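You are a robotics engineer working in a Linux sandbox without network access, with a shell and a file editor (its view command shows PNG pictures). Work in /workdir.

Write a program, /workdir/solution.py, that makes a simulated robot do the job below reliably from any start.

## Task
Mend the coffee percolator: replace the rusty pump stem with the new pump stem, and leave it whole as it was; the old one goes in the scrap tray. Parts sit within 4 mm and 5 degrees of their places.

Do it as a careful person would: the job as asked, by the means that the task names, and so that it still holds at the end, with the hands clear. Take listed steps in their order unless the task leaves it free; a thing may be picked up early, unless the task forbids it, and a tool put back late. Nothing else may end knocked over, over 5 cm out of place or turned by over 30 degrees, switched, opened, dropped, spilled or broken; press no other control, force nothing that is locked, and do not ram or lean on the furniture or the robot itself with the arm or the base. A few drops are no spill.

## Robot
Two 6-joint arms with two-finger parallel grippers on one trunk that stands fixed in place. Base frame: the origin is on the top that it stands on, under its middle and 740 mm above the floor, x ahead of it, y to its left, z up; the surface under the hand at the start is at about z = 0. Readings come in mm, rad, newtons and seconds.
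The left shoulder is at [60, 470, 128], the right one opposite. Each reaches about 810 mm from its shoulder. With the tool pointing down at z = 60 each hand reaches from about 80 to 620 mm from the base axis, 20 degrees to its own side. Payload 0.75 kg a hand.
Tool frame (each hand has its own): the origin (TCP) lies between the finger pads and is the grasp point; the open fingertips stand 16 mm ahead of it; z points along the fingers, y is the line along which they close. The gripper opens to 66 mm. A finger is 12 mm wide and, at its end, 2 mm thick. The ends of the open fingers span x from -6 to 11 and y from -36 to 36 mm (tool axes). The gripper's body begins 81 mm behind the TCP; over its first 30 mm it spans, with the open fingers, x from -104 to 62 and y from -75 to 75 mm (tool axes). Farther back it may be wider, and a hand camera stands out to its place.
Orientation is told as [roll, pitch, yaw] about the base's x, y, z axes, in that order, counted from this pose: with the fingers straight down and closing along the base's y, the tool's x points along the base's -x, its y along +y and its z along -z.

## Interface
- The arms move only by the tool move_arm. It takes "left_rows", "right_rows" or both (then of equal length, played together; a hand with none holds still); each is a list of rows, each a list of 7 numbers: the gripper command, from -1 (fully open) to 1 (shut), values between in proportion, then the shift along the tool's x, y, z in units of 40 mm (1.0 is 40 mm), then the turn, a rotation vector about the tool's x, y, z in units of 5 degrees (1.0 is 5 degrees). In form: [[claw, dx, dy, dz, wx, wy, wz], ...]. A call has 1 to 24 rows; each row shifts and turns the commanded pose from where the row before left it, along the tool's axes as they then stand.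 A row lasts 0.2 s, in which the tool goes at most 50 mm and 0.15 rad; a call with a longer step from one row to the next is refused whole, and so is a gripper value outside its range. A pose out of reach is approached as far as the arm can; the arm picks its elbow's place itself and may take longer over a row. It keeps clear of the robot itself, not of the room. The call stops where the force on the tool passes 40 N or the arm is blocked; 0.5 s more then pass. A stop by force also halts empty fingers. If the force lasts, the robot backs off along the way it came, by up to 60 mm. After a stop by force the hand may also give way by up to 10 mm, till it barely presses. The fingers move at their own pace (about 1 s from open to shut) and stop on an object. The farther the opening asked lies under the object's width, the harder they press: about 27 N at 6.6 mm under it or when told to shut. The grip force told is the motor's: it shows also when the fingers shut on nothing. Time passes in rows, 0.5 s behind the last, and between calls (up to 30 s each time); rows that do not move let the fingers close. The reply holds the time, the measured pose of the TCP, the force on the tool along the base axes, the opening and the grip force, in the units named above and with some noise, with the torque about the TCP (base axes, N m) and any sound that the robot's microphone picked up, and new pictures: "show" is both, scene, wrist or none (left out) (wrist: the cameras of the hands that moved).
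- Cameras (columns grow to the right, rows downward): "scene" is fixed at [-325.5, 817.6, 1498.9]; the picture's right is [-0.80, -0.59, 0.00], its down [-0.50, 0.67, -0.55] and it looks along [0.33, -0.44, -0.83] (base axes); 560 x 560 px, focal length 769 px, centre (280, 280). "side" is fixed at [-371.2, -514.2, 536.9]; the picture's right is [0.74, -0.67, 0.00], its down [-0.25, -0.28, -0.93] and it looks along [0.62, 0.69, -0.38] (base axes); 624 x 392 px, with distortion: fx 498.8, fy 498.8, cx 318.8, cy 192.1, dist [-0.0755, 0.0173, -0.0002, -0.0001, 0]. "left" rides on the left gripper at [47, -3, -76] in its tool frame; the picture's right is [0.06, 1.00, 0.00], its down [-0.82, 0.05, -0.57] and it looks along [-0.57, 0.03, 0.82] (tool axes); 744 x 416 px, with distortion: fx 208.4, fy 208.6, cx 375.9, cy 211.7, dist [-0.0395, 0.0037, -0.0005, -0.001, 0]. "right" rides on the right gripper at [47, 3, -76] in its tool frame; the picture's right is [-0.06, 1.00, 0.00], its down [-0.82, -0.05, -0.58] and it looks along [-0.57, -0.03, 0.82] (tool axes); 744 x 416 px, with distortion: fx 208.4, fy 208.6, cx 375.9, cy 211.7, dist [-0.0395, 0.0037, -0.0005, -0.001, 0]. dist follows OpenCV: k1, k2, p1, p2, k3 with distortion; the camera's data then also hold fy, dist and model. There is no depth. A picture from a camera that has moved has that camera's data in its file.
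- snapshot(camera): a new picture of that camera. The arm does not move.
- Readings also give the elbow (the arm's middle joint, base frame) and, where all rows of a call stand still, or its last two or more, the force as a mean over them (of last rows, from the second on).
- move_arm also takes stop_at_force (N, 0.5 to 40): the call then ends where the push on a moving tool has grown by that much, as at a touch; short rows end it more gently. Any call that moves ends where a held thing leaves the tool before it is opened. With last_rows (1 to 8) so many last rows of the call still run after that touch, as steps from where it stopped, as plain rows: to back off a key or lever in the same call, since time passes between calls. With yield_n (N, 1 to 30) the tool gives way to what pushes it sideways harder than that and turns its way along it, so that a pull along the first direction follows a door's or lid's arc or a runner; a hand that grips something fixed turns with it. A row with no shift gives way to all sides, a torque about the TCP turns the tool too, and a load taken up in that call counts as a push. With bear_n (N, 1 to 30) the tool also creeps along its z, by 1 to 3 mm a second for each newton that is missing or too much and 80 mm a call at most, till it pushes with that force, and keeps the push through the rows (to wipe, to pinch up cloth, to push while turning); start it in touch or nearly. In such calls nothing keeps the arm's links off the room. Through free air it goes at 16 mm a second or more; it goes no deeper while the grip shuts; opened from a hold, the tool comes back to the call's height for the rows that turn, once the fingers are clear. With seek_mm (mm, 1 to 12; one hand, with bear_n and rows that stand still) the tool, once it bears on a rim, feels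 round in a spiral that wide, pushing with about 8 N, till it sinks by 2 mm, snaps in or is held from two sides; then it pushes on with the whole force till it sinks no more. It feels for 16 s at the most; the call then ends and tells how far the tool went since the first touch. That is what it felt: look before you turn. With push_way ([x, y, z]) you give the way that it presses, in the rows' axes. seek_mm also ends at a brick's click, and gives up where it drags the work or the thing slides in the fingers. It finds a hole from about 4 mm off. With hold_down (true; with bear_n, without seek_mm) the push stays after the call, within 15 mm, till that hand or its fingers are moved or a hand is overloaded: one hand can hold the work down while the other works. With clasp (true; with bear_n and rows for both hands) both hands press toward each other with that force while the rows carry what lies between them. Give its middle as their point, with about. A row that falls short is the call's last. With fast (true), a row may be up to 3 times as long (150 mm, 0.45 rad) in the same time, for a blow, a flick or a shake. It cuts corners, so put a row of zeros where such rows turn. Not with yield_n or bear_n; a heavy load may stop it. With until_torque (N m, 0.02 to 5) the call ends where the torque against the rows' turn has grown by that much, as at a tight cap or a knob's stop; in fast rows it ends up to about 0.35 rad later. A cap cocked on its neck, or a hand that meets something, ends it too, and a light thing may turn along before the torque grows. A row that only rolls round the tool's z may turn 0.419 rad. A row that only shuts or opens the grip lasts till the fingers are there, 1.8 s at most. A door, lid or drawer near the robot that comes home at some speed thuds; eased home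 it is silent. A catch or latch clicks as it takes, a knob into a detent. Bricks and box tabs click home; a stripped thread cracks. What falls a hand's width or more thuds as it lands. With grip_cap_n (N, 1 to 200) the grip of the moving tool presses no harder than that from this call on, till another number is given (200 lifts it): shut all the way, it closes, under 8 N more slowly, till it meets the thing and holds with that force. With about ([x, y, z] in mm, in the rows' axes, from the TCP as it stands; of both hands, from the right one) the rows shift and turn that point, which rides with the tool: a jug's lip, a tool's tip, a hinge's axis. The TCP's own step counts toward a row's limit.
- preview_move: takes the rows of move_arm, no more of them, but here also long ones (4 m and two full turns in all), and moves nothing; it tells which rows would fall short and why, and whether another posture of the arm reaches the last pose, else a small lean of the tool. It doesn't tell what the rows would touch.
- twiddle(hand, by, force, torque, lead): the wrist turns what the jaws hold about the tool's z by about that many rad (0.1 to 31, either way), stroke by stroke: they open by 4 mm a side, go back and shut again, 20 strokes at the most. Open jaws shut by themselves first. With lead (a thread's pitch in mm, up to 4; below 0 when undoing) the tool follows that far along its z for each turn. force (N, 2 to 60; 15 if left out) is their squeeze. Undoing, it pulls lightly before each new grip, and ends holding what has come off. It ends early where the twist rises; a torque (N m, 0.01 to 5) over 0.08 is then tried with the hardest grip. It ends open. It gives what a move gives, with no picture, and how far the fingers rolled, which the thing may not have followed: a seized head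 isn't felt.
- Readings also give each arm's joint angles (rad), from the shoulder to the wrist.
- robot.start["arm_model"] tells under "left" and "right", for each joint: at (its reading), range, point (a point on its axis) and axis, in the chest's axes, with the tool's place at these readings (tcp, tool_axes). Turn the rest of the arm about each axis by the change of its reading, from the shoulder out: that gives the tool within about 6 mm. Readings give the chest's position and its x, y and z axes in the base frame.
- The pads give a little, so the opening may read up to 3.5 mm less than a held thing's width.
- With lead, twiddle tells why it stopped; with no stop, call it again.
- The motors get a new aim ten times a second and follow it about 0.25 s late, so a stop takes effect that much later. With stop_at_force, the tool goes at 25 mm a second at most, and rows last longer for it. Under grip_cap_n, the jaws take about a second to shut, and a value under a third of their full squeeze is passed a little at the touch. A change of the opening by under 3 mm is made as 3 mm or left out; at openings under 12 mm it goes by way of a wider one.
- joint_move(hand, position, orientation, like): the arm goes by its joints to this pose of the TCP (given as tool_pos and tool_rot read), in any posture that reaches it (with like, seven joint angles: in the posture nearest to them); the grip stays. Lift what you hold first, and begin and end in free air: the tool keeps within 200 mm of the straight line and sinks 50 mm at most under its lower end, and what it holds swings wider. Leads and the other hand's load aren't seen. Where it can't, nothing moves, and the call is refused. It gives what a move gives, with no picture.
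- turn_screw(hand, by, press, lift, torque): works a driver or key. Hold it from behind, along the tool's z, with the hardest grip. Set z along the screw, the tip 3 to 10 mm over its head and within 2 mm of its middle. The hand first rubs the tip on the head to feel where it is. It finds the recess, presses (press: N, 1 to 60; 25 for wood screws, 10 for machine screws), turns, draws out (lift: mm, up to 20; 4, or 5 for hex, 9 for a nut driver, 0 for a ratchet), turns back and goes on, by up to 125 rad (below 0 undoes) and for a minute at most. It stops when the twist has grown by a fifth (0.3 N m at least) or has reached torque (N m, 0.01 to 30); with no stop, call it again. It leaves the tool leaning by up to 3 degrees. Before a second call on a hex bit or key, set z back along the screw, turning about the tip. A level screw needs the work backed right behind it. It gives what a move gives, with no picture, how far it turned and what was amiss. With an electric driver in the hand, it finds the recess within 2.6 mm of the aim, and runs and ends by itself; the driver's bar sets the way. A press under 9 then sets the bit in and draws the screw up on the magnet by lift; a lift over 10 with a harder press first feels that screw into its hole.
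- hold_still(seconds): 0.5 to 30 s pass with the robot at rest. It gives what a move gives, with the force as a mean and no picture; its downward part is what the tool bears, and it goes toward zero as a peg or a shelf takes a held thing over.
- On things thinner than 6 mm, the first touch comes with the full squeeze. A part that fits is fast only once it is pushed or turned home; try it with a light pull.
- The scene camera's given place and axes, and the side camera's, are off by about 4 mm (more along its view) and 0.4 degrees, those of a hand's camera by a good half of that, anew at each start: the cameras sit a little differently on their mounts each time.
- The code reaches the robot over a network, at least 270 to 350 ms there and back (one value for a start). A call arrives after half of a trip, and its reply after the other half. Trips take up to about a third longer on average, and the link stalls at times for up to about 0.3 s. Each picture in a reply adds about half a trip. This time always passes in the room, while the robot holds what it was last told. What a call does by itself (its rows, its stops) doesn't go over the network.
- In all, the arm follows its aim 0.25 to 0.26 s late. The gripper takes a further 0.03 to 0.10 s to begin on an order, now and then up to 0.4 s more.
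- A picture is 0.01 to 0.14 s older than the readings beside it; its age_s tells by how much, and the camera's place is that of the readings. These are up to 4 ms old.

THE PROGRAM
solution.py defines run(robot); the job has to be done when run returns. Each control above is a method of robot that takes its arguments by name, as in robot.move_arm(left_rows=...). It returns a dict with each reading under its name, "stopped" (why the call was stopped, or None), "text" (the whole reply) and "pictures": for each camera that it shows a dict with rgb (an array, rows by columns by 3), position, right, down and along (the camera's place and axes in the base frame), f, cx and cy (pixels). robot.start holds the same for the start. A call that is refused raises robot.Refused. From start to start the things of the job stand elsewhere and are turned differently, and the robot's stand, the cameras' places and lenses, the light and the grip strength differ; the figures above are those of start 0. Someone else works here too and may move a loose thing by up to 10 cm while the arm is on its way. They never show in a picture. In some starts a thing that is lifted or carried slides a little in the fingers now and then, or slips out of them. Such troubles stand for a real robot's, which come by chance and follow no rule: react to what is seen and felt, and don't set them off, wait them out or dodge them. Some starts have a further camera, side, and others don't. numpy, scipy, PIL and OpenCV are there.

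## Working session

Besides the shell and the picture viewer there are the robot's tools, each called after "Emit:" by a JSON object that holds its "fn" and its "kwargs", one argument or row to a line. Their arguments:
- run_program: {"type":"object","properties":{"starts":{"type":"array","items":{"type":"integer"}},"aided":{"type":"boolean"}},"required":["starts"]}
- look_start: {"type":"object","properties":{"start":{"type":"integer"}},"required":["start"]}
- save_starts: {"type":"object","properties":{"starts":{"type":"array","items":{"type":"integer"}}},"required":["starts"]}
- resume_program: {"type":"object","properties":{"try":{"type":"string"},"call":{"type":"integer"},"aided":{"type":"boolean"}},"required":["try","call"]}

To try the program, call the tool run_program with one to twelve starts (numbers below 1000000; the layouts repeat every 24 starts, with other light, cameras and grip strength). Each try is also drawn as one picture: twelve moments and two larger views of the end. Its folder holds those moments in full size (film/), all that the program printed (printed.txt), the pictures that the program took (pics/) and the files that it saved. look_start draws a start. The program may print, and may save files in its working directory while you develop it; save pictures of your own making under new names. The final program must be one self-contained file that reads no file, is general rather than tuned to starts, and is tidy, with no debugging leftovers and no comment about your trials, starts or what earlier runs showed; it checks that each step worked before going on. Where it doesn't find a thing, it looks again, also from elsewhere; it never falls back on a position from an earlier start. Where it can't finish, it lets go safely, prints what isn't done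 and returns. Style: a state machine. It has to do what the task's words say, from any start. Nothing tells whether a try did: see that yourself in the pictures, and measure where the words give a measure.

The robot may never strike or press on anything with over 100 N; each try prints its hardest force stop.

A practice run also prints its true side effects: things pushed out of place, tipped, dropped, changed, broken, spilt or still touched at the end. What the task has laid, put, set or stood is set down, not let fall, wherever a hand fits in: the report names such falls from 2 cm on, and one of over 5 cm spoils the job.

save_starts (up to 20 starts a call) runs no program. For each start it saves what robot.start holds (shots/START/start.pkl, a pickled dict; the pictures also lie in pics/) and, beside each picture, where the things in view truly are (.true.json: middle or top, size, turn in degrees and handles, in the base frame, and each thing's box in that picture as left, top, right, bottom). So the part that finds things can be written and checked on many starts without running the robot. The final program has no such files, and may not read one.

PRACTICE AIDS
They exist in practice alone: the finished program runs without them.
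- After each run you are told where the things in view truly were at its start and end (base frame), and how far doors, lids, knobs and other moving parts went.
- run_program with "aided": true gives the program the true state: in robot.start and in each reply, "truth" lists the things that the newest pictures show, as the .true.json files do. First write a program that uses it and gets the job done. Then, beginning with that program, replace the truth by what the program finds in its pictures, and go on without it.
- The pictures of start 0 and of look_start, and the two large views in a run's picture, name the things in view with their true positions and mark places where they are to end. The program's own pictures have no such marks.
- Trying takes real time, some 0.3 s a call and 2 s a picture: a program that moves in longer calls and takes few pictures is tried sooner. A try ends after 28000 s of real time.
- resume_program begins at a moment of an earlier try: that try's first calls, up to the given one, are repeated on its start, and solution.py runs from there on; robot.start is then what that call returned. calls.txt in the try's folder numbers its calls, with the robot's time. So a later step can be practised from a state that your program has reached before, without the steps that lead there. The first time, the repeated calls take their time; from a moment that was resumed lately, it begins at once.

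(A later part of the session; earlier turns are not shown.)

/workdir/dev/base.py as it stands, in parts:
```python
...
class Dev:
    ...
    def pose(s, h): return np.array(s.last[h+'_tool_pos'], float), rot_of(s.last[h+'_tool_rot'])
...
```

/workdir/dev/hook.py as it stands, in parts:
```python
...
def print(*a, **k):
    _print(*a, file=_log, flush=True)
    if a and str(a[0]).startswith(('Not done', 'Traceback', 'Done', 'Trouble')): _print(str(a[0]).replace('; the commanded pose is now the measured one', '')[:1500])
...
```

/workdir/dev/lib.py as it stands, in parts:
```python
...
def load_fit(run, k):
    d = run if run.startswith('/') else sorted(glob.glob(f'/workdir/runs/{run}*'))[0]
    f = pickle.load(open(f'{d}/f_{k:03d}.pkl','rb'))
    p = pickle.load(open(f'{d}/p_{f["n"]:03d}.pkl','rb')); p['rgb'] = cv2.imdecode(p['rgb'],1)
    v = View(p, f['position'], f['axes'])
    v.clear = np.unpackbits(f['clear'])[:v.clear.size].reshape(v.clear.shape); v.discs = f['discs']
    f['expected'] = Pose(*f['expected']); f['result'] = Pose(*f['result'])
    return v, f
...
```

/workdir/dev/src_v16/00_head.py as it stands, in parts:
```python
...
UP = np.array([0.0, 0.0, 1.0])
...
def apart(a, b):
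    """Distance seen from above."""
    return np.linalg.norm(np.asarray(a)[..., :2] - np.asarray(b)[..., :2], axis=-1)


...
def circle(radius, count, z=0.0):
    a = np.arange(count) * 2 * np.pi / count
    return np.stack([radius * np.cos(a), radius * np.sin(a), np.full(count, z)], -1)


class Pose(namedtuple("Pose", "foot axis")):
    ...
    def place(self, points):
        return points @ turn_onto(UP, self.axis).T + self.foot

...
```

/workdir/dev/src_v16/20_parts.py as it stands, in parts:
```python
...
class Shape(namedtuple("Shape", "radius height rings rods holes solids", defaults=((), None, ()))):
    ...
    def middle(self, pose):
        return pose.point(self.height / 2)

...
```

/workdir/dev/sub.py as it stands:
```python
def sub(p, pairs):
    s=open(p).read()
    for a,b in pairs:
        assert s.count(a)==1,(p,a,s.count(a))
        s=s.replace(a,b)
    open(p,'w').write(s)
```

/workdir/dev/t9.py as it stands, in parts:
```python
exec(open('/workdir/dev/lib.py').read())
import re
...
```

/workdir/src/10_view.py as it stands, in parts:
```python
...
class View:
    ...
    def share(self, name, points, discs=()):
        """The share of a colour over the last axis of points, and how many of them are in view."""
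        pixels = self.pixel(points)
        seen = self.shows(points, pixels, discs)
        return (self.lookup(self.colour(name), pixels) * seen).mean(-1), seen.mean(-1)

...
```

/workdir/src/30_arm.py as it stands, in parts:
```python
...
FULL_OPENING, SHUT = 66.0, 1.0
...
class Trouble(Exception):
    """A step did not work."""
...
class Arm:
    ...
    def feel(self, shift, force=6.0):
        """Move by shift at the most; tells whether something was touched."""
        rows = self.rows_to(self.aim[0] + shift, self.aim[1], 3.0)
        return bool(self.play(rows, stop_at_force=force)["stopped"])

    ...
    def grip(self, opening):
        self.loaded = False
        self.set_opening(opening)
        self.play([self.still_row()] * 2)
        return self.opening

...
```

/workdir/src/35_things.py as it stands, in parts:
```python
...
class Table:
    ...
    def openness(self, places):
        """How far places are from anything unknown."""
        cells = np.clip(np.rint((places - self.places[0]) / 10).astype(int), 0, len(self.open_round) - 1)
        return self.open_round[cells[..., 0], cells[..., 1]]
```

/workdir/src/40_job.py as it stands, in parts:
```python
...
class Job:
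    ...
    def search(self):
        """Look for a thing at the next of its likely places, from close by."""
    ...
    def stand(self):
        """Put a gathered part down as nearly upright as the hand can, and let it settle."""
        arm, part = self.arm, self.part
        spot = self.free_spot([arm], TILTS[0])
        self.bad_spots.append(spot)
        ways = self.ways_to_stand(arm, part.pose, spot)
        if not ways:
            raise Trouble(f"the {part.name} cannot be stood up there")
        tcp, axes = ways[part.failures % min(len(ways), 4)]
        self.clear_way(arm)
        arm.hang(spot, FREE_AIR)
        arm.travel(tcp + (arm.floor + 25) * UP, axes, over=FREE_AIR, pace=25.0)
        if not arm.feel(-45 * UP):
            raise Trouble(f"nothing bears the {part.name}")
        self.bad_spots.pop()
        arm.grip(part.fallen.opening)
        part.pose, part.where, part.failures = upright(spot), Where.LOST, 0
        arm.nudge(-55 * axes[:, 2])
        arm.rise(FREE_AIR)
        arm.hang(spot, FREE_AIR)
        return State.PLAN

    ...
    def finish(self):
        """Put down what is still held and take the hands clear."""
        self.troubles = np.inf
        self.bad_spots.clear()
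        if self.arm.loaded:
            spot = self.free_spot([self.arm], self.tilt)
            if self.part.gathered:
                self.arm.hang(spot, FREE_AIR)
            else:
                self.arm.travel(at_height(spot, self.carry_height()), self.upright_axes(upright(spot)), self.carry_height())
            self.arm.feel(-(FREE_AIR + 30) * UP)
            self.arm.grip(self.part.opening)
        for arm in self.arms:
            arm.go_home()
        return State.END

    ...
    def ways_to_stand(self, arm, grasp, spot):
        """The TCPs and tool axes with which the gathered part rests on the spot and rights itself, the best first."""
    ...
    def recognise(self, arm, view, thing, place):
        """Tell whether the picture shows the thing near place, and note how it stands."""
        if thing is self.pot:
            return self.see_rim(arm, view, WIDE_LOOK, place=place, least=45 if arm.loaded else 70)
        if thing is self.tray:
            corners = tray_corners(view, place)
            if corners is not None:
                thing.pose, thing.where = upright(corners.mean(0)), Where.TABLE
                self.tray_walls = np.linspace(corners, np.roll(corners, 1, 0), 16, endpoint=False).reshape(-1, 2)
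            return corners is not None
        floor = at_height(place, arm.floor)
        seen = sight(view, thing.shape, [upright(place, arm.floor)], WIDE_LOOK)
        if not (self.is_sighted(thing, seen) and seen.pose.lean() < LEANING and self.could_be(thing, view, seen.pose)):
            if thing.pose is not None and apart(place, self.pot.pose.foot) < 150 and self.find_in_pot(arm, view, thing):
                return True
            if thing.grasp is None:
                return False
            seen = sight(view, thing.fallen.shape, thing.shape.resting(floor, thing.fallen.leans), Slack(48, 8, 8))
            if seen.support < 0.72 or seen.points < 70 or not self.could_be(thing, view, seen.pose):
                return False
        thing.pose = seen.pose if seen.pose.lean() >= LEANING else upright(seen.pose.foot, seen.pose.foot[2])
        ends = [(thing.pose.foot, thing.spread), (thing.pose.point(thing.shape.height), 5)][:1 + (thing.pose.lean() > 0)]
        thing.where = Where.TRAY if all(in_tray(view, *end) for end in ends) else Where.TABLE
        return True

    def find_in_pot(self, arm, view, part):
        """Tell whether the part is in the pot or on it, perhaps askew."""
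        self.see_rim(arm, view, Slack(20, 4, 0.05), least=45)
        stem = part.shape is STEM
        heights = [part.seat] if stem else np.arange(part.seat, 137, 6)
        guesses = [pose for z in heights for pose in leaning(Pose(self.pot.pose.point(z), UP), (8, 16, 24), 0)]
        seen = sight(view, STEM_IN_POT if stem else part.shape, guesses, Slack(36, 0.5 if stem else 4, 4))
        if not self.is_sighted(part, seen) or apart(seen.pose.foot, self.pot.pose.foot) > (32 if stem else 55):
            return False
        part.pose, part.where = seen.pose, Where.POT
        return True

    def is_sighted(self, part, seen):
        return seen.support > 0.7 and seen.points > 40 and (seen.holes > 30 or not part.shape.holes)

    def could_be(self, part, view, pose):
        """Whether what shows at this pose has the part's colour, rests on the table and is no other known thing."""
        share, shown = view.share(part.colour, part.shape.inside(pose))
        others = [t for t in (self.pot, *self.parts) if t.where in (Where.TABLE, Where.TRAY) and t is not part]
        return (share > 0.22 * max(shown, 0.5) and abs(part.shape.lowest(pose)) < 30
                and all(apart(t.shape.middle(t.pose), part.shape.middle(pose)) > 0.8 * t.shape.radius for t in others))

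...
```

```bash
cd /workdir; cat dev/lib.py dev/tr.py dev/end.py dev/drops.py; ls -d */ | head -30; ls runs 2>/dev/null | tail -30
```

```text
import glob, json, pickle, sys, os
from PIL import Image
for _f in sorted(glob.glob('/workdir/src/*.py')): exec(compile(open(_f).read(), _f, 'exec'))
np.set_printoptions(suppress=True, linewidth=200, precision=2)
def pic(f):
    j=json.load(open(f.replace('.png','.json'))); j['rgb']=np.array(Image.open(f).convert('RGB')); return j
def start(s): return pickle.load(open(f'/workdir/shots/{s}/start.pkl','rb'))
def truth(s):
    T={}
    for f in glob.glob(f'/workdir/shots/{s}/pics/*.true.json'):
        for x in json.load(open(f))['things']: T[x['name']]=x
    return T
def rot_of(rpy): return Rotation.from_euler('xyz', rpy).as_matrix() @ np.diag([-1.,1,-1])
def load_fit(run, k):
    d = run if run.startswith('/') else sorted(glob.glob(f'/workdir/runs/{run}*'))[0]
    f = pickle.load(open(f'{d}/f_{k:03d}.pkl','rb'))
    p = pickle.load(open(f'{d}/p_{f["n"]:03d}.pkl','rb')); p['rgb'] = cv2.imdecode(p['rgb'],1)
    v = View(p, f['position'], f['axes'])
    v.clear = np.unpackbits(f['clear'])[:v.clear.size].reshape(v.clear.shape); v.discs = f['discs']
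    f['expected'] = Pose(*f['expected']); f['result'] = Pose(*f['result'])
    return v, f
def overlay(view, shape, pose, size=420, gamma=0.7, pad=25):
    _, px, nr, se, _, seen = outline_in(view, shape, pose)
    lo = np.clip(px.min(0) - pad, 0, None).astype(int); hi = (px.max(0) + pad).astype(int)
    im = (np.clip(view.rgb, 0, 1) ** gamma * 255).astype(np.uint8)[lo[1]:hi[1], lo[0]:hi[0], ::-1]
    z = size / max(im.shape[:2]); im = cv2.resize(im, None, fx=z, fy=z, interpolation=cv2.INTER_CUBIC)
    for p, s in zip((px - lo + 0.5) * z - 0.5, seen):
        if s: cv2.circle(im, (int(p[0] * 8), int(p[1] * 8)), 8, (0, 255, 0), -1, cv2.LINE_AA, 3)
    return im
def sheet(ims, cols, labels=None, out='/workdir/pics/s.png'):
    h = max(i.shape[0] for i in ims); w = max(i.shape[1] for i in ims); rows = -(-len(ims)//cols)
    S = np.zeros((rows*h, min(cols,len(ims))*w, 3), np.uint8)
    for k, i in enumerate(ims):
        r, c = divmod(k, cols); S[r*h:r*h+i.shape[0], c*w:c*w+i.shape[1]] = i
        if labels: cv2.putText(S, str(labels[k]), (c*w+2, r*h+12), 0, 0.42, (255,0,255), 1)
    cv2.imwrite(out, S)
#!/usr/bin/env python3
# tr.py runprefix [n] [skip-regex]: context of each trouble
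import sys,re,glob
n=int(sys.argv[2]) if len(sys.argv)>2 else 5
skip=sys.argv[3] if len(sys.argv)>3 else 'on purpose'
names={'rusty stem':'rustystem','new stem':'pumpstem','basket':'coffebask','spreader':'coffespre','lid':'percolid','pot':'percopot'}
for f in sorted(glob.glob(f'/workdir/runs/{sys.argv[1]}*/log.txt')):
    L=[l.rstrip() for l in open(f) if not re.search(r"!! \w+ \['stops so far[^,]*, the hardest at \d+ N'\]$", l.rstrip())]
    for i,l in enumerate(L):
        if l.startswith('Trouble') and not re.search(skip,l):
            s=max(k for k in range(i) if L[k].startswith('>>'))
            part=next((v for k,v in names.items() if k in L[s]),'')
            print('=====',f.split('/')[-2],'line',i, re.sub(r' +',' ',L[s])[:60])
            for x in L[max(s+1,i-n):i+1]:
                if 'TRUE' in x:
                    m=re.search(r"\('%s', (\[.*?\]), (\d+)\)"%part,x); print('   T', m.group(1,2) if m else '-')
                else: print(re.sub(r' +',' ',re.sub(r' rot \[.*| d \[.*?\]','',x))[:230 if '!!' in x else 130])
import sys,glob,ast,numpy as np
for d in sorted(sum((glob.glob(f'/workdir/runs/{a}_*') for a in sys.argv[1:]),[])):
    T={}; first={}; L=open(d+'/log.txt').read().split('\n')
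    for l in L:
        if l.startswith('   TRUE'):
            for a,b,c in ast.literal_eval(l[8:]): T[a]=(np.array(b),c); first.setdefault(a,np.array(b))
    ax=T['percopot'][0]+first['percolid']-first['percopot']
    s=' '.join(f"{k[-4:]} {np.linalg.norm((T[k][0]-ax)[:2]):.1f}/{T[k][0][2]-z}/{T[k][1]}" for k,z in (('pumpstem',63),('coffebask',80),('coffespre',108),('percolid',143)) if k in T)
    print(d[-11:], s, 'pot', np.linalg.norm(T['percopot'][0]-first['percopot']).round(), 'troubles', sum(l.startswith('Trouble') for l in L), [l[:4] for l in L if l.startswith(('Done','Not done','Traceback'))])
import sys,glob,re,ast
key={'lid':'percolid','spreader':'coffespre','basket':'coffebask','rusty stem':'rustystem','new stem':'pumpstem'}
for d in sorted(glob.glob(f'/workdir/runs/{sys.argv[1]}_*')):
    L=open(d+'/log.txt').read().split('\n')
    for i,l in enumerate(L):
        m=re.match(r'DROP (.*) row (\d+) tcp (\[.*?\])',l)
        if not m and not (l.startswith('Trouble') and 'left the tool' in l): continue
        name=m.group(1) if m else next(k for k in key if k in [x for x in L[:i] if x.startswith('>>')][-1])
        rest=None; pot=None; seen=0; nxt=[]
        for x in L[i+1:]:
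            if x.startswith('DROP'): break
            if x.startswith('>>'):
                nxt.append(x.split()[1][:2])
                if x.split()[1] in('PARK','FIT','SCRAP','FINISH'): break
            if x.startswith('   TRUE') and len(nxt)<=2 or x.startswith('   TRUE') and rest is None:
                T={a:(b,c) for a,b,c in ast.literal_eval(x[8:])}
                rest=T.get(key[name],rest); pot=T.get('percopot',pot)
        print(d[-2:], name.ljust(10), m.group(3) if m else 'REAL', 'rest',rest,'pot',pot and pot[0][:2], 'n',len(nxt), nxt[-1])
__pycache__/
dev/
pics/
runs/
shots/
src/
start0/
019_start57
019_start58
019_start59
019_start60
019_start61
019_start62
019_start63
019_start64
019_start65
019_start66
020_start67
020_start68
020_start69
020_start70
020_start71
020_start72
020_start73
020_start74
020_start75
020_start76
020_start77
020_start78
021_start79
021_start80
021_start81
021_start82
021_start83
021_start84
021_start85
021_start86
```

```bash
cd /workdir; for f in runs/01[5-9]*/log.txt runs/02*/log.txt; do grep -H "BASKET_FALLEN" $f | awk '{s=$7+0; if (s>=0.65) print}' | sed -e 's/ \+/ /g' -e 's#runs/##' -e 's#/log.txt##' | cut -c1-170; done | head -60
```

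```text
(no output)
```

```bash
cd /workdir; python3 dev/drops.py 021; python3 dev/drops.py 018
```

```text
79 lid        [144.6  -9.2 192.5] rest ([144, 60, 25], 0) pot [158, 190] n 4 PA
79 spreader   [253.6 274.6 182.7] rest ([189, 221, 133], 0) pot [158, 190] n 4 PA
79 spreader   [466.  437.3 178.7] rest ([411, 393, 8], 0) pot [158, 190] n 4 PA
80 lid        [ 282.  -349.1   83.9] rest ([304, -366, 25], 0) pot [207, -118] n 4 PA
80 basket     [158.3  48.8 197.5] rest ([83, 135, 20], 0) pot [207, -118] n 4 FI
81 lid        [259.5 340.3 152.3] rest ([261, 311, 25], 0) pot [214, 109] n 4 PA
81 spreader   [296.8 183.1 174.7] rest ([233, 124, 133], 0) pot [214, 109] n 4 PA
81 spreader   [330.5 221.3 179.6] rest ([403, 115, 8], 0) pot [214, 109] n 5 PA
82 lid        [131.8 214.2 197.9] rest ([-10, 259, 24], 139) pot [190, 55] n 30 ST
82 lid        [116.1 245.6 236.3] rest ([139, 262, 24], 139) pot [190, 55] n 4 PA
82 basket     [247.8 328.6 197.3] rest ([258, 357, 47], 88) pot [190, 55] n 47 FI
83 spreader   [ 120.7 -241.7   65.2] rest ([121, -237, 8], 0) pot [297, -96] n 4 PA
84 basket     [331.9 379.2 131.2] rest ([321, 379, 20], 0) pot [174, -5] n 12 PA
84 basket     [198.9  77.1 194.2] rest ([224, 127, 37], 27) pot [174, -5] n 5 FI
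84 basket     [182.1  18.2 196.3] rest ([218, 112, 20], 0) pot [173, -5] n 4 FI
85 lid        [204.2  72.1 199.4] rest ([325, -94, 25], 0) pot [127, 192] n 10 PA
85 spreader   [247.  404.2 176.1] rest ([202, 358, 8], 0) pot [127, 192] n 12 PA
85 basket     [191.4 -28.8 196.4] rest ([188, 50, 20], 0) pot [127, 192] n 5 SC
86 basket     [268.5  -8.9 192.6] rest ([191, 31, 20], 0) pot [364, -76] n 4 FI
86 basket     [365.  -73.7 203.5] rest ([283, -55, 43], 88) pot [364, -76] n 41 FI
47 spreader   [ 337.  -208.1  175. ] rest ([283, -154, 8], 0) pot [178, -63] n 4 PA
47 basket     [179.2 -56.1 199.7] rest ([480, -229, 20], 0) pot [178, -63] n 6 FI
48 lid        [ 235.4 -240.9  196.7] rest ([221, -170, 25], 0) pot [225, -14] n 4 PA
48 basket     [ 377.8 -302.2   81.4] rest ([339, -276, 20], 0) pot [225, -14] n 4 SC
49 lid        [ 277.4 -297.3  199. ] rest ([231, -246, 25], 0) pot [142, -76] n 4 PA
49 spreader   [ 220.8 -199.6  183.8] rest ([283, -280, 19], 14) pot [142, -76] n 5 FI
50 lid        [160.6 221.5 130. ] rest ([201, 224, 25], 0) pot [290, 9] n 4 PA
50 spreader   [298.2 415.9 108.1] rest ([301, 415, 8], 0) pot [290, 9] n 4 PA
50 basket     REAL rest ([107, 129, 20], 0) pot [288, 16] n 4 FI
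50 basket     REAL rest ([113, 121, 20], 0) pot [288, 16] n 4 FI
51 lid        [ 296.5 -206.1  195.2] rest ([244, -143, 25], 0) pot [176, -33] n 4 PA
51 spreader   [ 232.7 -115.1  183.6] rest ([270, -78, 9], 172) pot [176, -33] n 44 FI
52 basket     [348.6 270.8 195.7] rest ([403, 199, 22], 178) pot [157, 3] n 48 FI
53 lid        [258.6 238.9 199.8] rest ([251, 176, 25], 0) pot [173, -3] n 4 PA
53 spreader   [269.4 321.2  62.9] rest ([268, 320, 8], 0) pot [173, -3] n 4 PA
53 basket     REAL rest ([294, 448, 20], 0) pot [173, -3] n 4 FI
54 lid        [ 278.7 -358.7  152.6] rest ([278, -337, 25], 0) pot [289, -121] n 4 PA
54 spreader   [ 342.7 -190.   171.2] rest ([291, -120, 130], 5) pot [289, -121] n 4 PA
```

```bash
cd /workdir; grep -H "BASKET_FALLEN" runs/0*/log.txt | sed -e 's/ \+/ /g' -e 's#runs/##' -e 's#/log.txt##' | python3 -c "
import sys,re
for l in sys.stdin:
    s=float(re.search(r'sup (\S+)',l).group(1))
    if s>=0.66: print(re.sub(r' d \[.*?\]','',l.rstrip())[:150])
" | tail -70
```

```text
018_start48: #027 pic26 BASKET_FALLEN r48 g138 sup 0.94 n 218 h 164 foot [ 336.4 -272.9 0.7] lean [-0.1 -0.3]
018_start50: #068 pic55 BASKET_FALLEN r48 g138 sup 0.83 n 203 h 8 foot [121.2 56.6 -1.4] lean [-2.9 -2.8]
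018_start52: #029 pic27 BASKET_FALLEN r48 g138 sup 0.91 n 183 h 0 foot [405.1 206. 39.6] lean [-0.2 0.5]
018_start52: #037 pic34 BASKET_FALLEN r48 g138 sup 0.89 n 186 h 0 foot [402.7 206.5 39.3] lean [-0.4 0.6]
018_start52: #039 pic35 BASKET_FALLEN r48 g138 sup 0.80 n 187 h 38 foot [316.1 439.6 -32.8] lean [-5.5 -0.6]
018_start52: #041 pic36 BASKET_FALLEN r48 g138 sup 0.72 n 167 h 0 foot [515.4 310.9 42.4] lean [ 0.9 -56.9]
018_start52: #043 pic37 BASKET_FALLEN r48 g138 sup 0.76 n 177 h 0 foot [605.2 345.4 17.8] lean [ 13.6 -55.4]
018_start52: #067 pic46 BASKET_FALLEN r48 g138 sup 0.86 n 189 h 0 foot [403.5 204.7 40.1] lean [0.1 0.7]
018_start52: #073 pic49 BASKET_FALLEN r48 g138 sup 0.72 n 165 h 0 foot [ 304.6 -595.4 52.3] lean [ 0.7 -56.6]
018_start52: #075 pic50 BASKET_FALLEN r48 g138 sup 0.76 n 269 h 1 foot [ 422.6 -641.1 65.2] lean [-0.8 57.1]
018_start52: #083 pic54 BASKET_FALLEN r48 g138 sup 0.69 n 246 h 0 foot [ 412.3 -644.4 49.6] lean [-0.7 57.3]
018_start52: #085 pic55 BASKET_FALLEN r48 g138 sup 0.78 n 275 h 5 foot [ 380. -641.1 43.4] lean [-0.7 57. ]
018_start52: #091 pic61 BASKET_FALLEN r48 g138 sup 0.86 n 181 h 0 foot [402.4 206.5 39.7] lean [0.4 1.5]
018_start52: #093 pic62 BASKET_FALLEN r48 g138 sup 0.78 n 182 h 39 foot [315.6 439.1 -32.4] lean [-5.2 0.5]
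018_start52: #097 pic64 BASKET_FALLEN r48 g138 sup 0.67 n 157 h 3 foot [374.9 113.6 32.1] lean [-0.8 0.2]
018_start53: #050 pic43 BASKET_FALLEN r48 g138 sup 0.77 n 169 h 46 foot [302.5 439.3 -13.9] lean [-8.6 1.2]
019_start64: #050 pic43 BASKET_FALLEN r48 g138 sup 0.73 n 175 h 31 foot [434.5 -80. -3.4] lean [-4. 6.3]
021_start82: #096 pic74 BASKET_FALLEN r48 g138 sup 0.94 n 219 h 0 foot [257.3 379. 50.2] lean [ -6.3 -57. ]
021_start82: #097 pic75 BASKET_FALLEN r30 g9 sup 0.69 n 245 h 0 foot [259.5 374.2 48.6] lean [ -8.3 -56.4]
021_start82: #108 pic84 BASKET_FALLEN r48 g138 sup 0.80 n 185 h 0 foot [295.6 415.9 26.9] lean [ 15.1 -54.5]
021_start82: #112 pic86 BASKET_FALLEN r48 g138 sup 0.96 n 221 h 0 foot [256.9 378.9 50.2] lean [ -6.7 -56.9]
021_start82: #113 pic87 BASKET_FALLEN r30 g9 sup 0.66 n 234 h 0 foot [258.9 373.9 48.7] lean [ -8.1 -56.4]
021_start82: #114 pic88 BASKET_FALLEN r10 g9 sup 0.71 n 120 h 0 foot [259.8 376.6 47.1] lean [ -7.5 -56.7]
021_start84: #028 pic27 BASKET_FALLEN r48 g138 sup 0.79 n 174 h 39 foot [334. 383. -10.3] lean [-14. -4.5]
021_start84: #043 pic38 BASKET_FALLEN r48 g138 sup 0.80 n 172 h 37 foot [335.1 371.4 -20.7] lean [-8.4 9.2]
021_start84: #044 pic39 BASKET_FALLEN r50 g9 sup 0.69 n 159 h 29 foot [331.7 373.4 -14. ] lean [-5.3 3.2]
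021_start84: #079 pic62 BASKET_FALLEN r48 g138 sup 0.92 n 237 h 42 foot [219.4 138.3 19.6] lean [ 7. -24.8]
021_start84: #080 pic63 BASKET_FALLEN r50 g9 sup 0.97 n 227 h 142 foot [222.2 135.4 20.1] lean [ 5.2 -24.4]
021_start84: #081 pic64 BASKET_FALLEN r10 g9 sup 0.96 n 200 h 127 foot [221.3 135.2 20.3] lean [ 5.2 -24.5]
021_start84: #082 pic65 BASKET_FALLEN r10 g9 sup 0.97 n 187 h 116 foot [220.9 135.3 20.5] lean [ 5.3 -24.5]
021_start85: #057 pic49 BASKET_FALLEN r48 g138 sup 0.83 n 199 h 75 foot [180.7 41.6 -0.2] lean [0. 0.7]
021_start86: #067 pic55 BASKET_FALLEN r48 g138 sup 0.89 n 204 h 0 foot [265.7 -50.2 40.8] lean [ 55. -16.1]
021_start86: #073 pic57 BASKET_FALLEN r48 g138 sup 0.66 n 152 h 0 foot [ 548.4 -277.3 52.2] lean [-5.1 57. ]
021_start86: #075 pic58 BASKET_FALLEN r48 g138 sup 0.77 n 180 h 0 foot [ 561.2 -111.1 43.5] lean [-15. 54.5]
021_start86: #081 pic64 BASKET_FALLEN r48 g138 sup 0.81 n 191 h 33 foot [ 414.7 -298.2 -37.5] lean [-4. -0.3]
021_start86: #083 pic65 BASKET_FALLEN r48 g138 sup 0.78 n 182 h 48 foot [ 412.9 -296.1 -38.2] lean [-3.5 -2.5]
021_start86: #085 pic66 BASKET_FALLEN r48 g138 sup 0.69 n 161 h 0 foot [565.9 140.2 28.2] lean [-12.9 -55.4]
021_start86: #087 pic67 BASKET_FALLEN r48 g138 sup 0.71 n 164 h 0 foot [562.1 143.9 34.5] lean [ -6. -56.9]
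021_start86: #095 pic70 BASKET_FALLEN r48 g138 sup 0.66 n 233 h 5 foot [380.4 -54.8 48. ] lean [44.2 36.4]
021_start86: #105 pic75 BASKET_FALLEN r48 g138 sup 0.79 n 184 h 0 foot [295.9 609.1 63.2] lean [-0.5 56.5]
021_start86: #107 pic76 BASKET_FALLEN r48 g138 sup 0.71 n 253 h 0 foot [430.6 655.9 48.3] lean [ 0.3 -56.9]
021_start86: #109 pic77 BASKET_FALLEN r48 g138 sup 0.83 n 192 h 0 foot [405.4 615.4 36.1] lean [-0.2 56.7]
021_start86: #110 pic78 BASKET_FALLEN r30 g9 sup 0.74 n 168 h 0 foot [412.6 617.6 19.7] lean [ 0.7 57.2]
021_start86: #111 pic79 BASKET_FALLEN r10 g9 sup 0.73 n 154 h 0 foot [397.4 620.2 27.3] lean [ 0.7 57.2]
021_start86: #117 pic82 BASKET_FALLEN r48 g138 sup 0.67 n 182 h 4 foot [10.7 21.4 6.5] lean [ 0.3 -14.5]
021_start86: #119 pic83 BASKET_FALLEN r48 g138 sup 0.71 n 165 h 0 foot [ -57.7 -104.5 64. ] lean [-56.8 -0.3]
021_start86: #121 pic84 BASKET_FALLEN r48 g138 sup 0.79 n 184 h 0 foot [399.1 613.4 50.8] lean [-0.2 56.7]
021_start86: #122 pic85 BASKET_FALLEN r30 g9 sup 0.78 n 177 h 0 foot [401.3 616.3 58.2] lean [-0.2 57.1]
021_start86: #123 pic86 BASKET_FALLEN r10 g9 sup 0.85 n 181 h 0 foot [391.4 620.9 63.8] lean [-0.2 57.3]
021_start86: #131 pic92 BASKET_FALLEN r48 g138 sup 0.66 n 149 h 0 foot [279.7 -35.3 29.7] lean [56.9 -4.6]
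021_start86: #133 pic93 BASKET_FALLEN r48 g138 sup 0.78 n 183 h 42 foot [ 415.8 -296.1 -38.2] lean [-4.8 -3.1]
021_start86: #135 pic94 BASKET_FALLEN r48 g138 sup 0.80 n 189 h 40 foot [ 412.7 -295.4 -37.8] lean [-2.6 -3.6]
021_start86: #137 pic95 BASKET_FALLEN r48 g138 sup 0.70 n 163 h 0 foot [560.4 145.2 62.9] lean [-13.3 -55.3]
```

```bash
cd /workdir; n=$(grep -n '#067' runs/021_start86/log.txt | cut -d: -f1); sed -n "$((n-22)),$((n+22))p" runs/021_start86/log.txt | sed -e 's/ \+/ /g' -e 's/ rot \[.*//' | cut -c1-210
```

```text
 TRUE [('percopot', [364, -76, 63], 0), ('pumpstem', [366, -68, 63], 0), ('coffebask', [188, 24, 180], 1), ('coffespre', [411, -299, 8], 0), ('percolid', [262, -284, 25], 0), ('rustystem', [354, 161, 63], 0), (
>> FIT basket right tilt 10 spot [190. -50. 0.]
DROP basket row 5 tcp [365. -73.7 203.5] [('percopot', [364, -76, 63], 0), ('pumpstem', [366, -68, 63], 0), ('coffebask', [283, -55, 43], 88), ('percolid', [262, -284, 25], 0), ('rustystem', [354, 161, 63], 0),
 TRUE [('percopot', [364, -76, 63], 0), ('pumpstem', [366, -68, 63], 0), ('coffebask', [283, -55, 43], 88), ('percolid', [262, -284, 25], 0), ('rustystem', [354, 161, 63], 0), ('scraptray', [353, 164, 15], 0)]
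Trouble at FIT: dropped on purpose
>> RECOVER basket right tilt 10 spot [190. -50. 0.]
 c177 t331.7 r n2 tcp [364.6 -72.9 204.2] lag [-0.4 0.8 0.7] F [1.1 1.7 0.7] w 0.0
 c178 t333.4 r n2 tcp [365.1 -73.2 204.3] lag [0.1 0.5 0.8] F [-0.8 -0.6 -1.2] w 31.8
 c179 t334.4 r n1 tcp [365. -73.7 208.8] lag [ 0. 0. -1.2] F [ -7.3 -10.9 -7.1] w 31.8
 TRUE [('percopot', [364, -76, 63], 0), ('pumpstem', [366, -68, 63], 0), ('coffebask', [283, -55, 43], 88), ('percolid', [262, -284, 25], 0), ('rustystem', [354, 161, 63], 0), ('scraptray', [353, 164, 15], 0)]
>> SEARCH basket right tilt 10 spot [190. -50. 0.]
 c180 t336.1 r n4 tcp [ 339.8 -107.5 255.9] lag [ 1.2 5.5 -4.1] F [10.6 14.5 7.2] w 66.1
 #060 pic54 BASKET r130 g1 sup 0.45 n 89 h 16 foot [378.3 -73.2 -0.7] d [13.6 -0.9 0.7] lean [ 0.3 10.9]
 #061 pic54 POT r20 g1 sup 0.90 n 180 h 0 foot [366.7 -69.3 -1.9] d [ 0.3 0.8 -0.5] lean [-0. -0.]
 #062 pic54 BASKET r36 g325 sup 0.83 n 162 h 15 foot [354.6 -84.5 119.7] d [-12.1 -15.2 61.6] lean [-0.1 -0.5]
 #063 pic54 BASKET_FALLEN r48 g138 sup 0.58 n 134 h 0 foot [359.3 -37.6 32.5] d [-5.3 34.7 33.9] lean [-49.6 28.6]
 TRUE [('percopot', [364, -76, 63], 0), ('pumpstem', [366, -68, 63], 0), ('coffebask', [283, -55, 43], 88), ('coffespre', [411, -299, 8], 0), ('percolid', [262, -284, 25], 0), ('rustystem', [354, 161, 63], 0), 
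>> SEARCH basket right tilt 10 spot [190. -50. 0.]
 c182 t348.4 r n3 tcp [267.6 -82.5 256.9] lag [ 2.1 3.6 -3.1] F [ 8.5 14.5 6.1] w 66.1
 #064 pic55 BASKET r130 g1 sup 0.41 n 78 h 9 foot [377.3 -38.7 3.8] d [93.2 2.8 5.2] lean [10.5 2.9]
 #065 pic55 POT r20 g1 sup 0.89 n 149 h 0 foot [367.1 -69. -2.3] d [ 0.4 0.3 -0.9] lean [-0. -0.]
 #066 pic55 BASKET r36 g325 sup 0.79 n 125 h 16 foot [344.3 -80.2 119.4] d [-22.8 -11.2 61.7] lean [-1.3 -1.2]
 #067 pic55 BASKET_FALLEN r48 g138 sup 0.89 n 204 h 0 foot [265.7 -50.2 40.8] d [-18.4 -8.7 42.2] lean [ 55. -16.1]
 TRUE [('percopot', [364, -76, 63], 0), ('pumpstem', [366, -68, 63], 0), ('coffebask', [283, -55, 43], 88), ('coffespre', [411, -299, 8], 0), ('percolid', [262, -284, 25], 0), ('rustystem', [354, 161, 63], 0), 
>> GATHER basket right tilt 10 spot [190. -50. 0.]
 TRUE [('percopot', [364, -76, 63], 0), ('pumpstem', [366, -68, 63], 0), ('coffebask', [283, -55, 43], 88), ('coffespre', [411, -299, 8], 0), ('percolid', [262, -284, 25], 0), ('rustystem', [354, 161, 63], 0), 
Trouble at GATHER: the basket cannot be picked up as it seems to lie
>> RECOVER basket right tilt 10 spot [190. -50. 0.]
 TRUE [('percopot', [364, -76, 63], 0), ('pumpstem', [366, -68, 63], 0), ('coffebask', [283, -55, 43], 88), ('coffespre', [411, -299, 8], 0), ('percolid', [262, -284, 25], 0), ('rustystem', [354, 161, 63], 0), 
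>> SEARCH basket right tilt 10 spot [190. -50. 0.]
 c184 t362.7 r n3 tcp [ 340.1 -112.6 262. ] lag [-0.3 -1.8 2. ] F [ -9.6 -12.1 -9.2] w 66.1
 #068 pic56 BASKET r130 g1 sup 0.51 n 99 h 12 foot [369.8 -78. 15. ] d [ 3.4 -7.8 16.5] lean [ 3.7 14.5]
 #069 pic56 POT r20 g1 sup 0.91 n 182 h 0 foot [366.6 -69.2 -2. ] d [-0.6 -0.2 -0.6] lean [-0. -0.]
 #070 pic56 BASKET r36 g325 sup 0.86 n 169 h 18 foot [354. -85.7 121.3] d [-12.6 -16.4 63.3] lean [ 0.3 -0.1]
 #071 pic56 BASKET_FALLEN r48 g138 sup 0.53 n 112 h 0 foot [361.8 -18.6 22.3] d [-4.6 51.5 23.7] lean [5.9 1.1]
 TRUE [('percopot', [364, -76, 63], 0), ('pumpstem', [366, -68, 63], 0), ('coffebask', [283, -55, 43], 88), ('coffespre', [411, -299, 8], 0), ('percolid', [262, -284, 25], 0), ('rustystem', [354, 161, 63], 0), 
>> SEARCH basket right tilt 10 spot [190. -50. 0.]
 c186 t377.3 r n7 tcp [ 473.4 -282.7 259.7] lag [ 1.3 -0.6 -0.3] F [-4.6 -2.9 -1. ] w 66.1
 #072 pic57 BASKET r130 g1 sup 0.44 n 87 h 3 foot [ 561.7 -163.2 -5. ] d [47.7 94.8 -4.5] lean [ 8.6 -21.6]
 #073 pic57 BASKET_FALLEN r48 g138 sup 0.66 n 152 h 0 foot [ 548.4 -277.3 52.2] d [ 34.4 -19.3 52.8] lean [-5.1 57. ]
 TRUE [('percopot', [364, -76, 63], 0), ('pumpstem', [366, -68, 63], 0), ('coffebask', [283, -55, 43], 88), ('coffespre', [411, -299, 8], 0), ('percolid', [262, -284, 25], 0), ('rustystem', [354, 161, 63], 0), 
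>> SEARCH basket right tilt 10 spot [190. -50. 0.]
 c188 t386.3 r n4 tcp [ 465.6 -162.1 263.8] lag [-0.3 0.1 3.8] F [-14.3 -11.6 -9.8] w 66.1
 #074 pic58 BASKET r130 g1 sup 0.66 n 130 h 4 foot [ 571.5 -186.3 -13.2] d [ 57.5 -66.3 -11.8] lean [ 3.3 -3.2]
 #075 pic58 BASKET_FALLEN r48 g138 sup 0.77 n 180 h 0 foot [ 561.2 -111.1 43.5] d [47.2 8.9 45. ] lean [-15. 54.5]
```

```bash
cd /workdir; cp -r src dev/src_v17; cat > /tmp/e.py <<'EOF'
import sys; sys.path.insert(0,'/workdir/dev')
from sub import sub
sub('/workdir/src/40_job.py', [
('''        self.bad_spots.append(spot)
        ways = self.ways_to_stand(arm, part.pose, spot)
        if not ways:
            raise Trouble(f"the {part.name} cannot be stood up there")
''','''        ways = self.ways_to_stand(arm, part.pose, spot)
        if not ways:
            self.bad_spots.append(spot)
            raise Trouble(f"the {part.name} cannot be stood up there")
'''),
('''        if not arm.feel(-45 * UP):
            raise Trouble(f"nothing bears the {part.name}")
        self.bad_spots.pop()
        arm.grip(part.fallen.opening)
''','''        arm.feel(-45 * UP)
        arm.grip(part.fallen.opening)
'''),
('''            self.arm.grip(self.part.opening)
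        for arm''','''            self.arm.grip(FULL_OPENING if self.part.gathered else self.part.opening)
        for arm'''),
('''            if seen.support < 0.72 or seen.points < 70 or not self.could_be(thing, view, seen.pose):
                return False
''','''            if seen.support < 0.72 or seen.points < 70 or not self.could_be(thing, view, seen.pose):
                return False
            if self.table.openness(thing.shape.middle(seen.pose)) < thing.shape.radius:
                return False
'''),
('''        if not self.is_sighted(part, seen) or apart(seen.pose.foot, self.pot.pose.foot) > (32 if stem else 55):
            return False
''','''        if not self.is_sighted(part, seen) or apart(seen.pose.foot, self.pot.pose.foot) > (32 if stem else 55):
            return False
        if part is self.lid and view.share("blue", seen.pose.place(circle(30, 12, 8)))[0] < 0.5:
            return False
'''),
])
EOF
python3 /tmp/e.py; grep -n "rim was\|closed on nothing" -r runs/021*/log.txt | head; grep -n "Trouble" runs/021_start8[25]/log.txt | cut -c1-150 | head -40
```

```text
runs/021_start82/log.txt:37:Trouble at PARK: dropped on purpose
runs/021_start82/log.txt:58:Trouble at GATHER: the lid is not where it was
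runs/021_start82/log.txt:82:Trouble at TAKE: the lid is not where it was
runs/021_start82/log.txt:113:Trouble at GATHER: the lid cannot be picked up as it seems to lie
runs/021_start82/log.txt:142:Trouble at TAKE: the lid is not where it was
runs/021_start82/log.txt:211:Trouble at STAND: dropped on purpose
runs/021_start82/log.txt:363:Trouble at FIT: dropped on purpose
runs/021_start82/log.txt:381:Trouble at GATHER: the basket is not where it was
runs/021_start82/log.txt:437:Trouble at STAND: nothing bears the basket
runs/021_start82/log.txt:448:Trouble at STAND: nothing bears the basket
runs/021_start82/log.txt:459:Trouble at STAND: nothing bears the basket
runs/021_start82/log.txt:470:Trouble at STAND: nothing bears the basket
runs/021_start82/log.txt:481:Trouble at STAND: nothing bears the basket
runs/021_start82/log.txt:492:Trouble at STAND: nothing bears the basket
runs/021_start82/log.txt:503:Trouble at STAND: nothing bears the basket
runs/021_start82/log.txt:514:Trouble at STAND: nothing bears the basket
runs/021_start82/log.txt:525:Trouble at STAND: nothing bears the basket
runs/021_start82/log.txt:536:Trouble at STAND: nothing bears the basket
runs/021_start82/log.txt:544:Trouble at STAND: the basket cannot be stood up there
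runs/021_start82/log.txt:550:Trouble at STAND: there is no clear place for the basket
runs/021_start82/log.txt:556:Trouble at STAND: there is no clear place for the basket
runs/021_start82/log.txt:562:Trouble at STAND: there is no clear place for the basket
runs/021_start82/log.txt:568:Trouble at STAND: there is no clear place for the basket
runs/021_start82/log.txt:574:Trouble at STAND: there is no clear place for the basket
runs/021_start82/log.txt:580:Trouble at STAND: there is no clear place for the basket
runs/021_start82/log.txt:586:Trouble at STAND: there is no clear place for the basket
runs/021_start85/log.txt:35:Trouble at PARK: dropped on purpose
runs/021_start85/log.txt:61:Trouble at TAKE: the lid is not where it was
runs/021_start85/log.txt:84:Trouble at TAKE: the lid is not where it was
runs/021_start85/log.txt:115:Trouble at PARK: dropped on purpose
runs/021_start85/log.txt:136:Trouble at GATHER: the spreader is not where it was
runs/021_start85/log.txt:191:Trouble at PARK: dropped on purpose
runs/021_start85/log.txt:348:Trouble at TAKE: the left hand does not get down
```

```bash
cd /workdir; sed -n "35,112p" runs/021_start85/log.txt | grep -v '^  c' | sed -e 's/ \+/ /g' -e 's/ rot \[.*//' | cut -c1-180; echo ....;  sed -n "37,150p" runs/021_start82/log.txt | grep -v '^  c\|TRUE' | sed -e 's/ \+/ /g' -e 's/ rot \[.*//' | cut -c1-150
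```

```text
Trouble at PARK: dropped on purpose
>> RECOVER lid left tilt 10 spot [260. -10. 0.]
 TRUE [('percopot', [127, 192, 63], 0), ('pumpstem', [272, 157, 59], 0), ('coffespre', [130, 199, 108], 0), ('percolid', [325, -94, 25], 0), ('scraptray', [357, 306, 15], 0)]
>> SEARCH lid left tilt 10 spot [260. -10. 0.]
 #010 pic16 LID r130 g1 sup 0.57 n 29 h 0 foot [119.5 184.4 -0.4] d [-85.5 112.1 -1.8] lean [-0.8 -0.5]
 #011 pic16 POT r20 g1 sup 0.92 n 59 h 0 foot [125.7 193.5 -0.3] d [ 1.3 1.5 -1.7] lean [-0. 0.]
 #012 pic16 LID r36 g100 sup 0.98 n 42 h 0 foot [122.9 191.2 118.7] d [-2.8 -2.4 0.9] lean [ 2.5 -20.3]
 TRUE [('percopot', [127, 192, 63], 0), ('pumpstem', [272, 157, 59], 0), ('coffespre', [130, 199, 108], 0), ('percolid', [325, -94, 25], 0), ('scraptray', [357, 306, 15], 0)]
>> TAKE lid left tilt 10 spot [260. -10. 0.]
 #013 pic17 LID r20 g1 sup 1.00 n 140 h 0 foot [123.7 191. 111.1] d [ 0.8 -0.2 -7.6] lean [-0.8 -9.6]
 #014 pic18 LID r10 g1 sup 0.98 n 128 h 0 foot [124.2 191.7 113.7] d [0.4 0.8 2.6] lean [ 0.2 -1.5]
 #015 pic19 LID r10 g1 sup 1.00 n 117 h 0 foot [124. 191.6 114. ] d [-0.2 -0.1 0.3] lean [ 0.2 -0.2]
 TRUE [('percopot', [127, 192, 63], 0), ('pumpstem', [272, 157, 59], 0), ('coffespre', [130, 199, 108], 0), ('percolid', [325, -94, 25], 0), ('rustystem', [130, 199, 63], 0), ('scr
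Trouble at TAKE: the lid is not where it was
>> RECOVER lid left tilt 10 spot [260. -10. 0.]
 TRUE [('percopot', [127, 192, 63], 0), ('pumpstem', [272, 157, 59], 0), ('coffespre', [130, 199, 108], 0), ('percolid', [325, -94, 25], 0), ('rustystem', [130, 199, 63], 0), ('scr
>> SEARCH lid left tilt 10 spot [260. -10. 0.]
 #016 pic20 LID r130 g1 sup 0.76 n 106 h 0 foot [141.5 154.6 9.4] d [ 17. -37.4 8. ] lean [-3.9 11.1]
 #017 pic20 POT r20 g1 sup 0.89 n 177 h 0 foot [124. 191.8 -0.4] d [-1.8 -1.7 -1.8] lean [-0. 0.]
 #018 pic20 LID r36 g100 sup 0.99 n 139 h 0 foot [124.2 190.5 114. ] d [ 0.2 -1.3 -3.6] lean [-0.2 0. ]
 TRUE [('percopot', [127, 192, 63], 0), ('pumpstem', [272, 157, 59], 0), ('coffespre', [130, 199, 108], 0), ('percolid', [325, -94, 25], 0), ('rustystem', [130, 199, 63], 0), ('scr
>> TAKE lid left tilt 10 spot [260. -10. 0.]
 #019 pic21 LID r20 g1 sup 0.99 n 138 h 0 foot [124.3 191.4 114.3] d [0.1 0.9 0.3] lean [ 0.1 -0.1]
 #020 pic22 LID r10 g1 sup 0.99 n 138 h 0 foot [124.7 191.7 114.7] d [0.4 0.3 0.3] lean [-0.1 -0.2]
 #021 pic23 LID r10 g1 sup 1.00 n 121 h 0 foot [124.3 191.5 115.3] d [-0.4 -0.2 0.6] lean [ 0. -0.1]
 TRUE [('percopot', [127, 192, 63], 0), ('pumpstem', [272, 157, 59], 0), ('coffebask', [130, 199, 80], 0), ('coffespre', [130, 199, 108], 0), ('percolid', [325, -94, 25], 0), ('rus
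Trouble at TAKE: the lid is not where it was
>> RECOVER lid left tilt 10 spot [260. -10. 0.]
 TRUE [('percopot', [127, 192, 63], 0), ('pumpstem', [272, 157, 59], 0), ('coffebask', [130, 199, 80], 0), ('coffespre', [130, 199, 108], 0), ('percolid', [325, -94, 25], 0), ('rus
>> SEARCH lid left tilt 10 spot [260. -10. 0.]
 #022 pic28 LID r130 g1 sup 1.00 n 140 h 0 foot [334.3 -95.5 -1.3] d [12.3 -7. -1.3] lean [-2.4 1.3]
 TRUE [('percopot', [127, 192, 63], 0), ('pumpstem', [272, 157, 59], 0), ('coffespre', [130, 199, 108], 0), ('percolid', [325, -94, 25], 0), ('rustystem', [130, 199, 63], 0), ('scr
>> TAKE spreader left tilt 10 spot [300. 490. 0.]
 #023 pic29 POT r50 g1 sup 0.97 n 179 h 0 foot [124.5 192.3 -0.3] d [ 0.6 0.5 -1.7] lean [-0.1 0. ]
 #024 pic29 SPREADER r20 g1 sup 0.95 n 138 h 198 foot [124.1 192.3 100.3] d [0.1 0. 0.6] lean [-0.1 0.2]
 #025 pic30 POT r10 g1 sup 0.98 n 157 h 0 foot [124.2 192.9 -0.2] d [0.1 0.6 0.1] lean [-0.1 -0.1]
 #026 pic30 SPREADER r10 g1 sup 0.92 n 121 h 189 foot [124. 192.7 100.3] d [-0. -0.1 -0.1] lean [-0. 0.1]
 #027 pic31 POT r10 g1 sup 0.99 n 148 h 0 foot [124.1 192.6 0. ] d [ 0.2 -0. 0.2] lean [ 0.1 -0. ]
 #028 pic31 SPREADER r10 g1 sup 0.92 n 113 h 167 foot [124.4 192.5 100.3] d [-0. -0.1 -0.2] lean [-0.1 0.1]
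 #029 pic32 SPREADER r4 g1 sup 0.89 n 86 h 115 foot [122.6 196.1 154. ] d [ 0.3 -0.6 1.5] lean [ 0. -1.]
 TRUE [('percopot', [127, 192, 63], 0), ('pumpstem', [272, 157, 59], 0), ('coffebask', [130, 201, 80], 0), ('coffespre', [128, 203, 162], 1), ('percolid', [325, -94, 25], 0), ('rus
>> PARK spreader left tilt 10 spot [300. 490. 0.]
 !! move_arm ['heard: thud']
....
Trouble at PARK: dropped on purpose
>> RECOVER lid left tilt 10 spot [120. 240. 0.]
>> SEARCH lid left tilt 10 spot [120. 240. 0.]
 #010 pic16 LID r130 g1 sup 0.33 n 46 h 0 foot [258.4 297.4 1.2] d [126.8 81.1 3. ] lean [3.5 1.1]
 #011 pic16 LID_FALLEN r48 g87 sup 0.47 n 66 h 0 foot [182.2 154.4 37.8] d [ 50.6 -61.9 47.6] lean [-35. 34.9]
>> SEARCH lid left tilt 10 spot [120. 240. 0.]
 #012 pic17 LID r130 g1 sup 0.44 n 61 h 0 foot [-13.7 248.4 -10.6] d [ 5.1 3.6 -8.8] lean [-14. -3.8]
 #013 pic17 LID_FALLEN r48 g87 sup 0.94 n 132 h 0 foot [-25. 248.8 35.7] d [-6.2 4. 45.5] lean [33.3 13.6]
>> GATHER lid left tilt 10 spot [120. 240. 0.]
 #014 pic18 LID_FALLEN r30 g9 sup 0.62 n 87 h 0 foot [-48.5 257.7 34.3] d [-23.5 8.8 -1.4] lean [32.6 13.8]
Trouble at GATHER: the lid is not where it was
>> RECOVER lid left tilt 10 spot [120. 240. 0.]
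>> SEARCH lid left tilt 10 spot [120. 240. 0.]
 #015 pic19 LID r130 g1 sup 0.79 n 110 h 0 foot [212.6 23.4 7.6] d [ 20.3 -37.3 9.4] lean [-2.6 11.1]
 #016 pic19 POT r20 g1 sup 0.82 n 165 h 0 foot [191.1 60.1 -4.5] d [-1.2 -0.6 -2.7] lean [ 0. -0.]
 #017 pic19 LID r36 g100 sup 0.99 n 138 h 0 foot [191.6 58.6 109.8] d [ 0.5 -1.5 -3.7] lean [-0. -0.2]
>> TAKE lid left tilt 10 spot [120. 240. 0.]
 #018 pic20 LID r20 g1 sup 0.99 n 138 h 0 foot [192.8 60.2 111.1] d [1.2 1.6 1.3] lean [ 0. -0.4]
 #019 pic21 LID r10 g1 sup 0.99 n 134 h 0 foot [193.1 60.7 111.5] d [0.3 0.5 0.4] lean [ 0.1 -0.4]
 #020 pic22 LID r10 g1 sup 0.98 n 119 h 0 foot [192.5 60.7 112.2] d [-0.6 0.1 0.7] lean [ 0.1 -0.4]
Trouble at TAKE: the lid is not where it was
>> RECOVER lid left tilt 10 spot [120. 240. 0.]
>> SEARCH lid left tilt 10 spot [120. 240. 0.]
>> SEARCH lid left tilt 10 spot [120. 240. 0.]
>> SEARCH lid left tilt 10 spot [120. 240. 0.]
 #021 pic27 LID r130 g1 sup 0.40 n 56 h 0 foot [550.5 286.7 -8.6] d [ 60.5 -37.3 -6.8] lean [-2.2 -2.8]
 #022 pic27 LID_FALLEN r48 g87 sup 0.58 n 62 h 0 foot [527.5 362.5 15.9] d [37.5 38.5 25.7] lean [14. 29.]
>> SEARCH lid left tilt 10 spot [120. 240. 0.]
 #023 pic28 LID r130 g1 sup 0.61 n 85 h 0 foot [563.7 207.9 -1.5] d [97.7 -8.1 0.3] lean [12. 12.]
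 #024 pic28 LID_FALLEN r48 g87 sup 0.65 n 71 h 0 foot [518.1 218.5 40.1] d [52.1 2.5 49.9] lean [-38.9 -0.2]
>> SEARCH lid left tilt 10 spot [120. 240. 0.]
 #025 pic29 LID r130 g1 sup 0.65 n 66 h 0 foot [660.2 282.5 -4.5] d [ 86.2 -113.5 -2.7] lean [9.3 7.8]
 #026 pic29 LID_FALLEN r48 g87 sup 0.66 n 45 h 0 foot [558. 349.2 11.6] d [-16. -46.8 21.4] lean [ 29.9 -12.9]
>> SEARCH lid left tilt 10 spot [120. 240. 0.]
 #027 pic30 LID r130 g1 sup 0.40 n 56 h 0 foot [-27.3 247.6 3.8] d [34.7 49.6 5.6] lean [-3.3 1.5]
 #028 pic30 LID_FALLEN r48 g87 sup 0.90 n 126 h 0 foot [ -6.6 259.3 35.2] d [55.4 61.3 45. ] lean [-31.4 -28.2]
>> GATHER lid left tilt 10 spot [120. 240. 0.]
Trouble at GATHER: the lid cannot be picked up as it seems to lie
>> RECOVER lid left tilt 10 spot [120. 240. 0.]
>> SEARCH lid left tilt 10 spot [120. 240. 0.]
 #029 pic31 LID r130 g1 sup 0.35 n 38 h 0 foot [113.7 -16. -3.1] d [-56.3 114. -3.1] lean [4. 1.6]
 #030 pic31 LID_FALLEN r48 g87 sup 0.15 n 17 h 0 foot [192.1 -78. 28.8] d [22.1 52. 36.8] lean [ 27.5 -19.9]
>> SEARCH lid left tilt 10 spot [120. 240. 0.]
 #031 pic32 LID r130 g1 sup 0.69 n 96 h 0 foot [185.7 65.9 -5.3] d [ 15.7 -64.1 -3.6] lean [ 4.6 -2.9]
 #032 pic32 POT r20 g1 sup 0.78 n 156 h 0 foot [189.1 59. -4.6] d [-2. -1.1 -2.8] lean [-0. 0.]
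 #033 pic32 LID r36 g100 sup 0.97 n 136 h 0 foot [189.9 56.4 109.1] d [ 0.8 -2.6 -4.3] lean [-0. 0.9]
>> TAKE lid left tilt 10 spot [120. 240. 0.]
 #034 pic33 LID r20 g1 sup 0.98 n 137 h 0 foot [192.7 60.1 111.2] d [2.8 3.7 2.1] lean [ 0.1 -0.4]
 #035 pic34 LID r10 g1 sup 0.99 n 131 h 0 foot [193. 60.4 111.5] d [0.3 0.3 0.3] lean [ 0.1 -0.5]
 #036 pic35 LID r10 g1 sup 0.99 n 120 h 0 foot [193. 60.7 112.4] d [-0. 0.3 0.9] lean [ 0. -0.4]
Trouble at TAKE: the lid is not where it was
>> RECOVER lid left tilt 10 spot [120. 240. 0.]
>> SEARCH lid left tilt 10 spot [120. 240. 0.]
 #037 pic36 LID r130 g1 sup 0.35 n 42 h 0 foot [491.1 27. 11.4] d [121.1 27. 13.2] lean [-3.2 2.4]
 #038 pic36 LID_FALLEN r48 g87 sup 0.84 n 118 h 0 foot [438.5 48.4 35.8] d [68.5 48.4 45.5] lean [-51.8 7.4]
```

```bash
cd /workdir; cat > /tmp/t.py <<'EOF'
import sys,re; sys.path.insert(0,'/workdir/dev')
from lib import *
def sh(run,k):
    v,f=load_fit(run,k); p=f['result']
    return f['shape'], round(f['support'],2), np.round(view_share(v,p),2)
def view_share(v,p): return v.share("blue", p.place(circle(30, 12, 8)))
for run,k in (('021_start85',12),('021_start85',18),('021_start82',17),('021_start82',33)): print('false',run,k,sh(run,k))
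out=[]
for d in sorted(glob.glob('/workdir/runs/019*')+glob.glob('/workdir/runs/020*')):
    for k in (1,2):
        r=sh(d,k)
        if r[0]=='LID' and r[1]>0.76: out.append(r[2])
out=np.array(out); print(len(out), out.min(0), np.sort(out[:,0]/out[:,1])[:8])
EOF
python3 /tmp/t.py
```

```text
false 021_start85 12 ('LID', np.float64(0.98), array([0., 0.]))
false 021_start85 18 ('LID', np.float64(0.99), array([0., 1.]))
false 021_start82 17 ('LID', np.float64(0.99), array([0., 1.]))
false 021_start82 33 ('LID', np.float64(0.97), array([0.17, 1.  ]))
24 [0.65 1.  ] [0.65 0.67 0.67 0.67 0.67 0.67 0.67 0.7 ]
```

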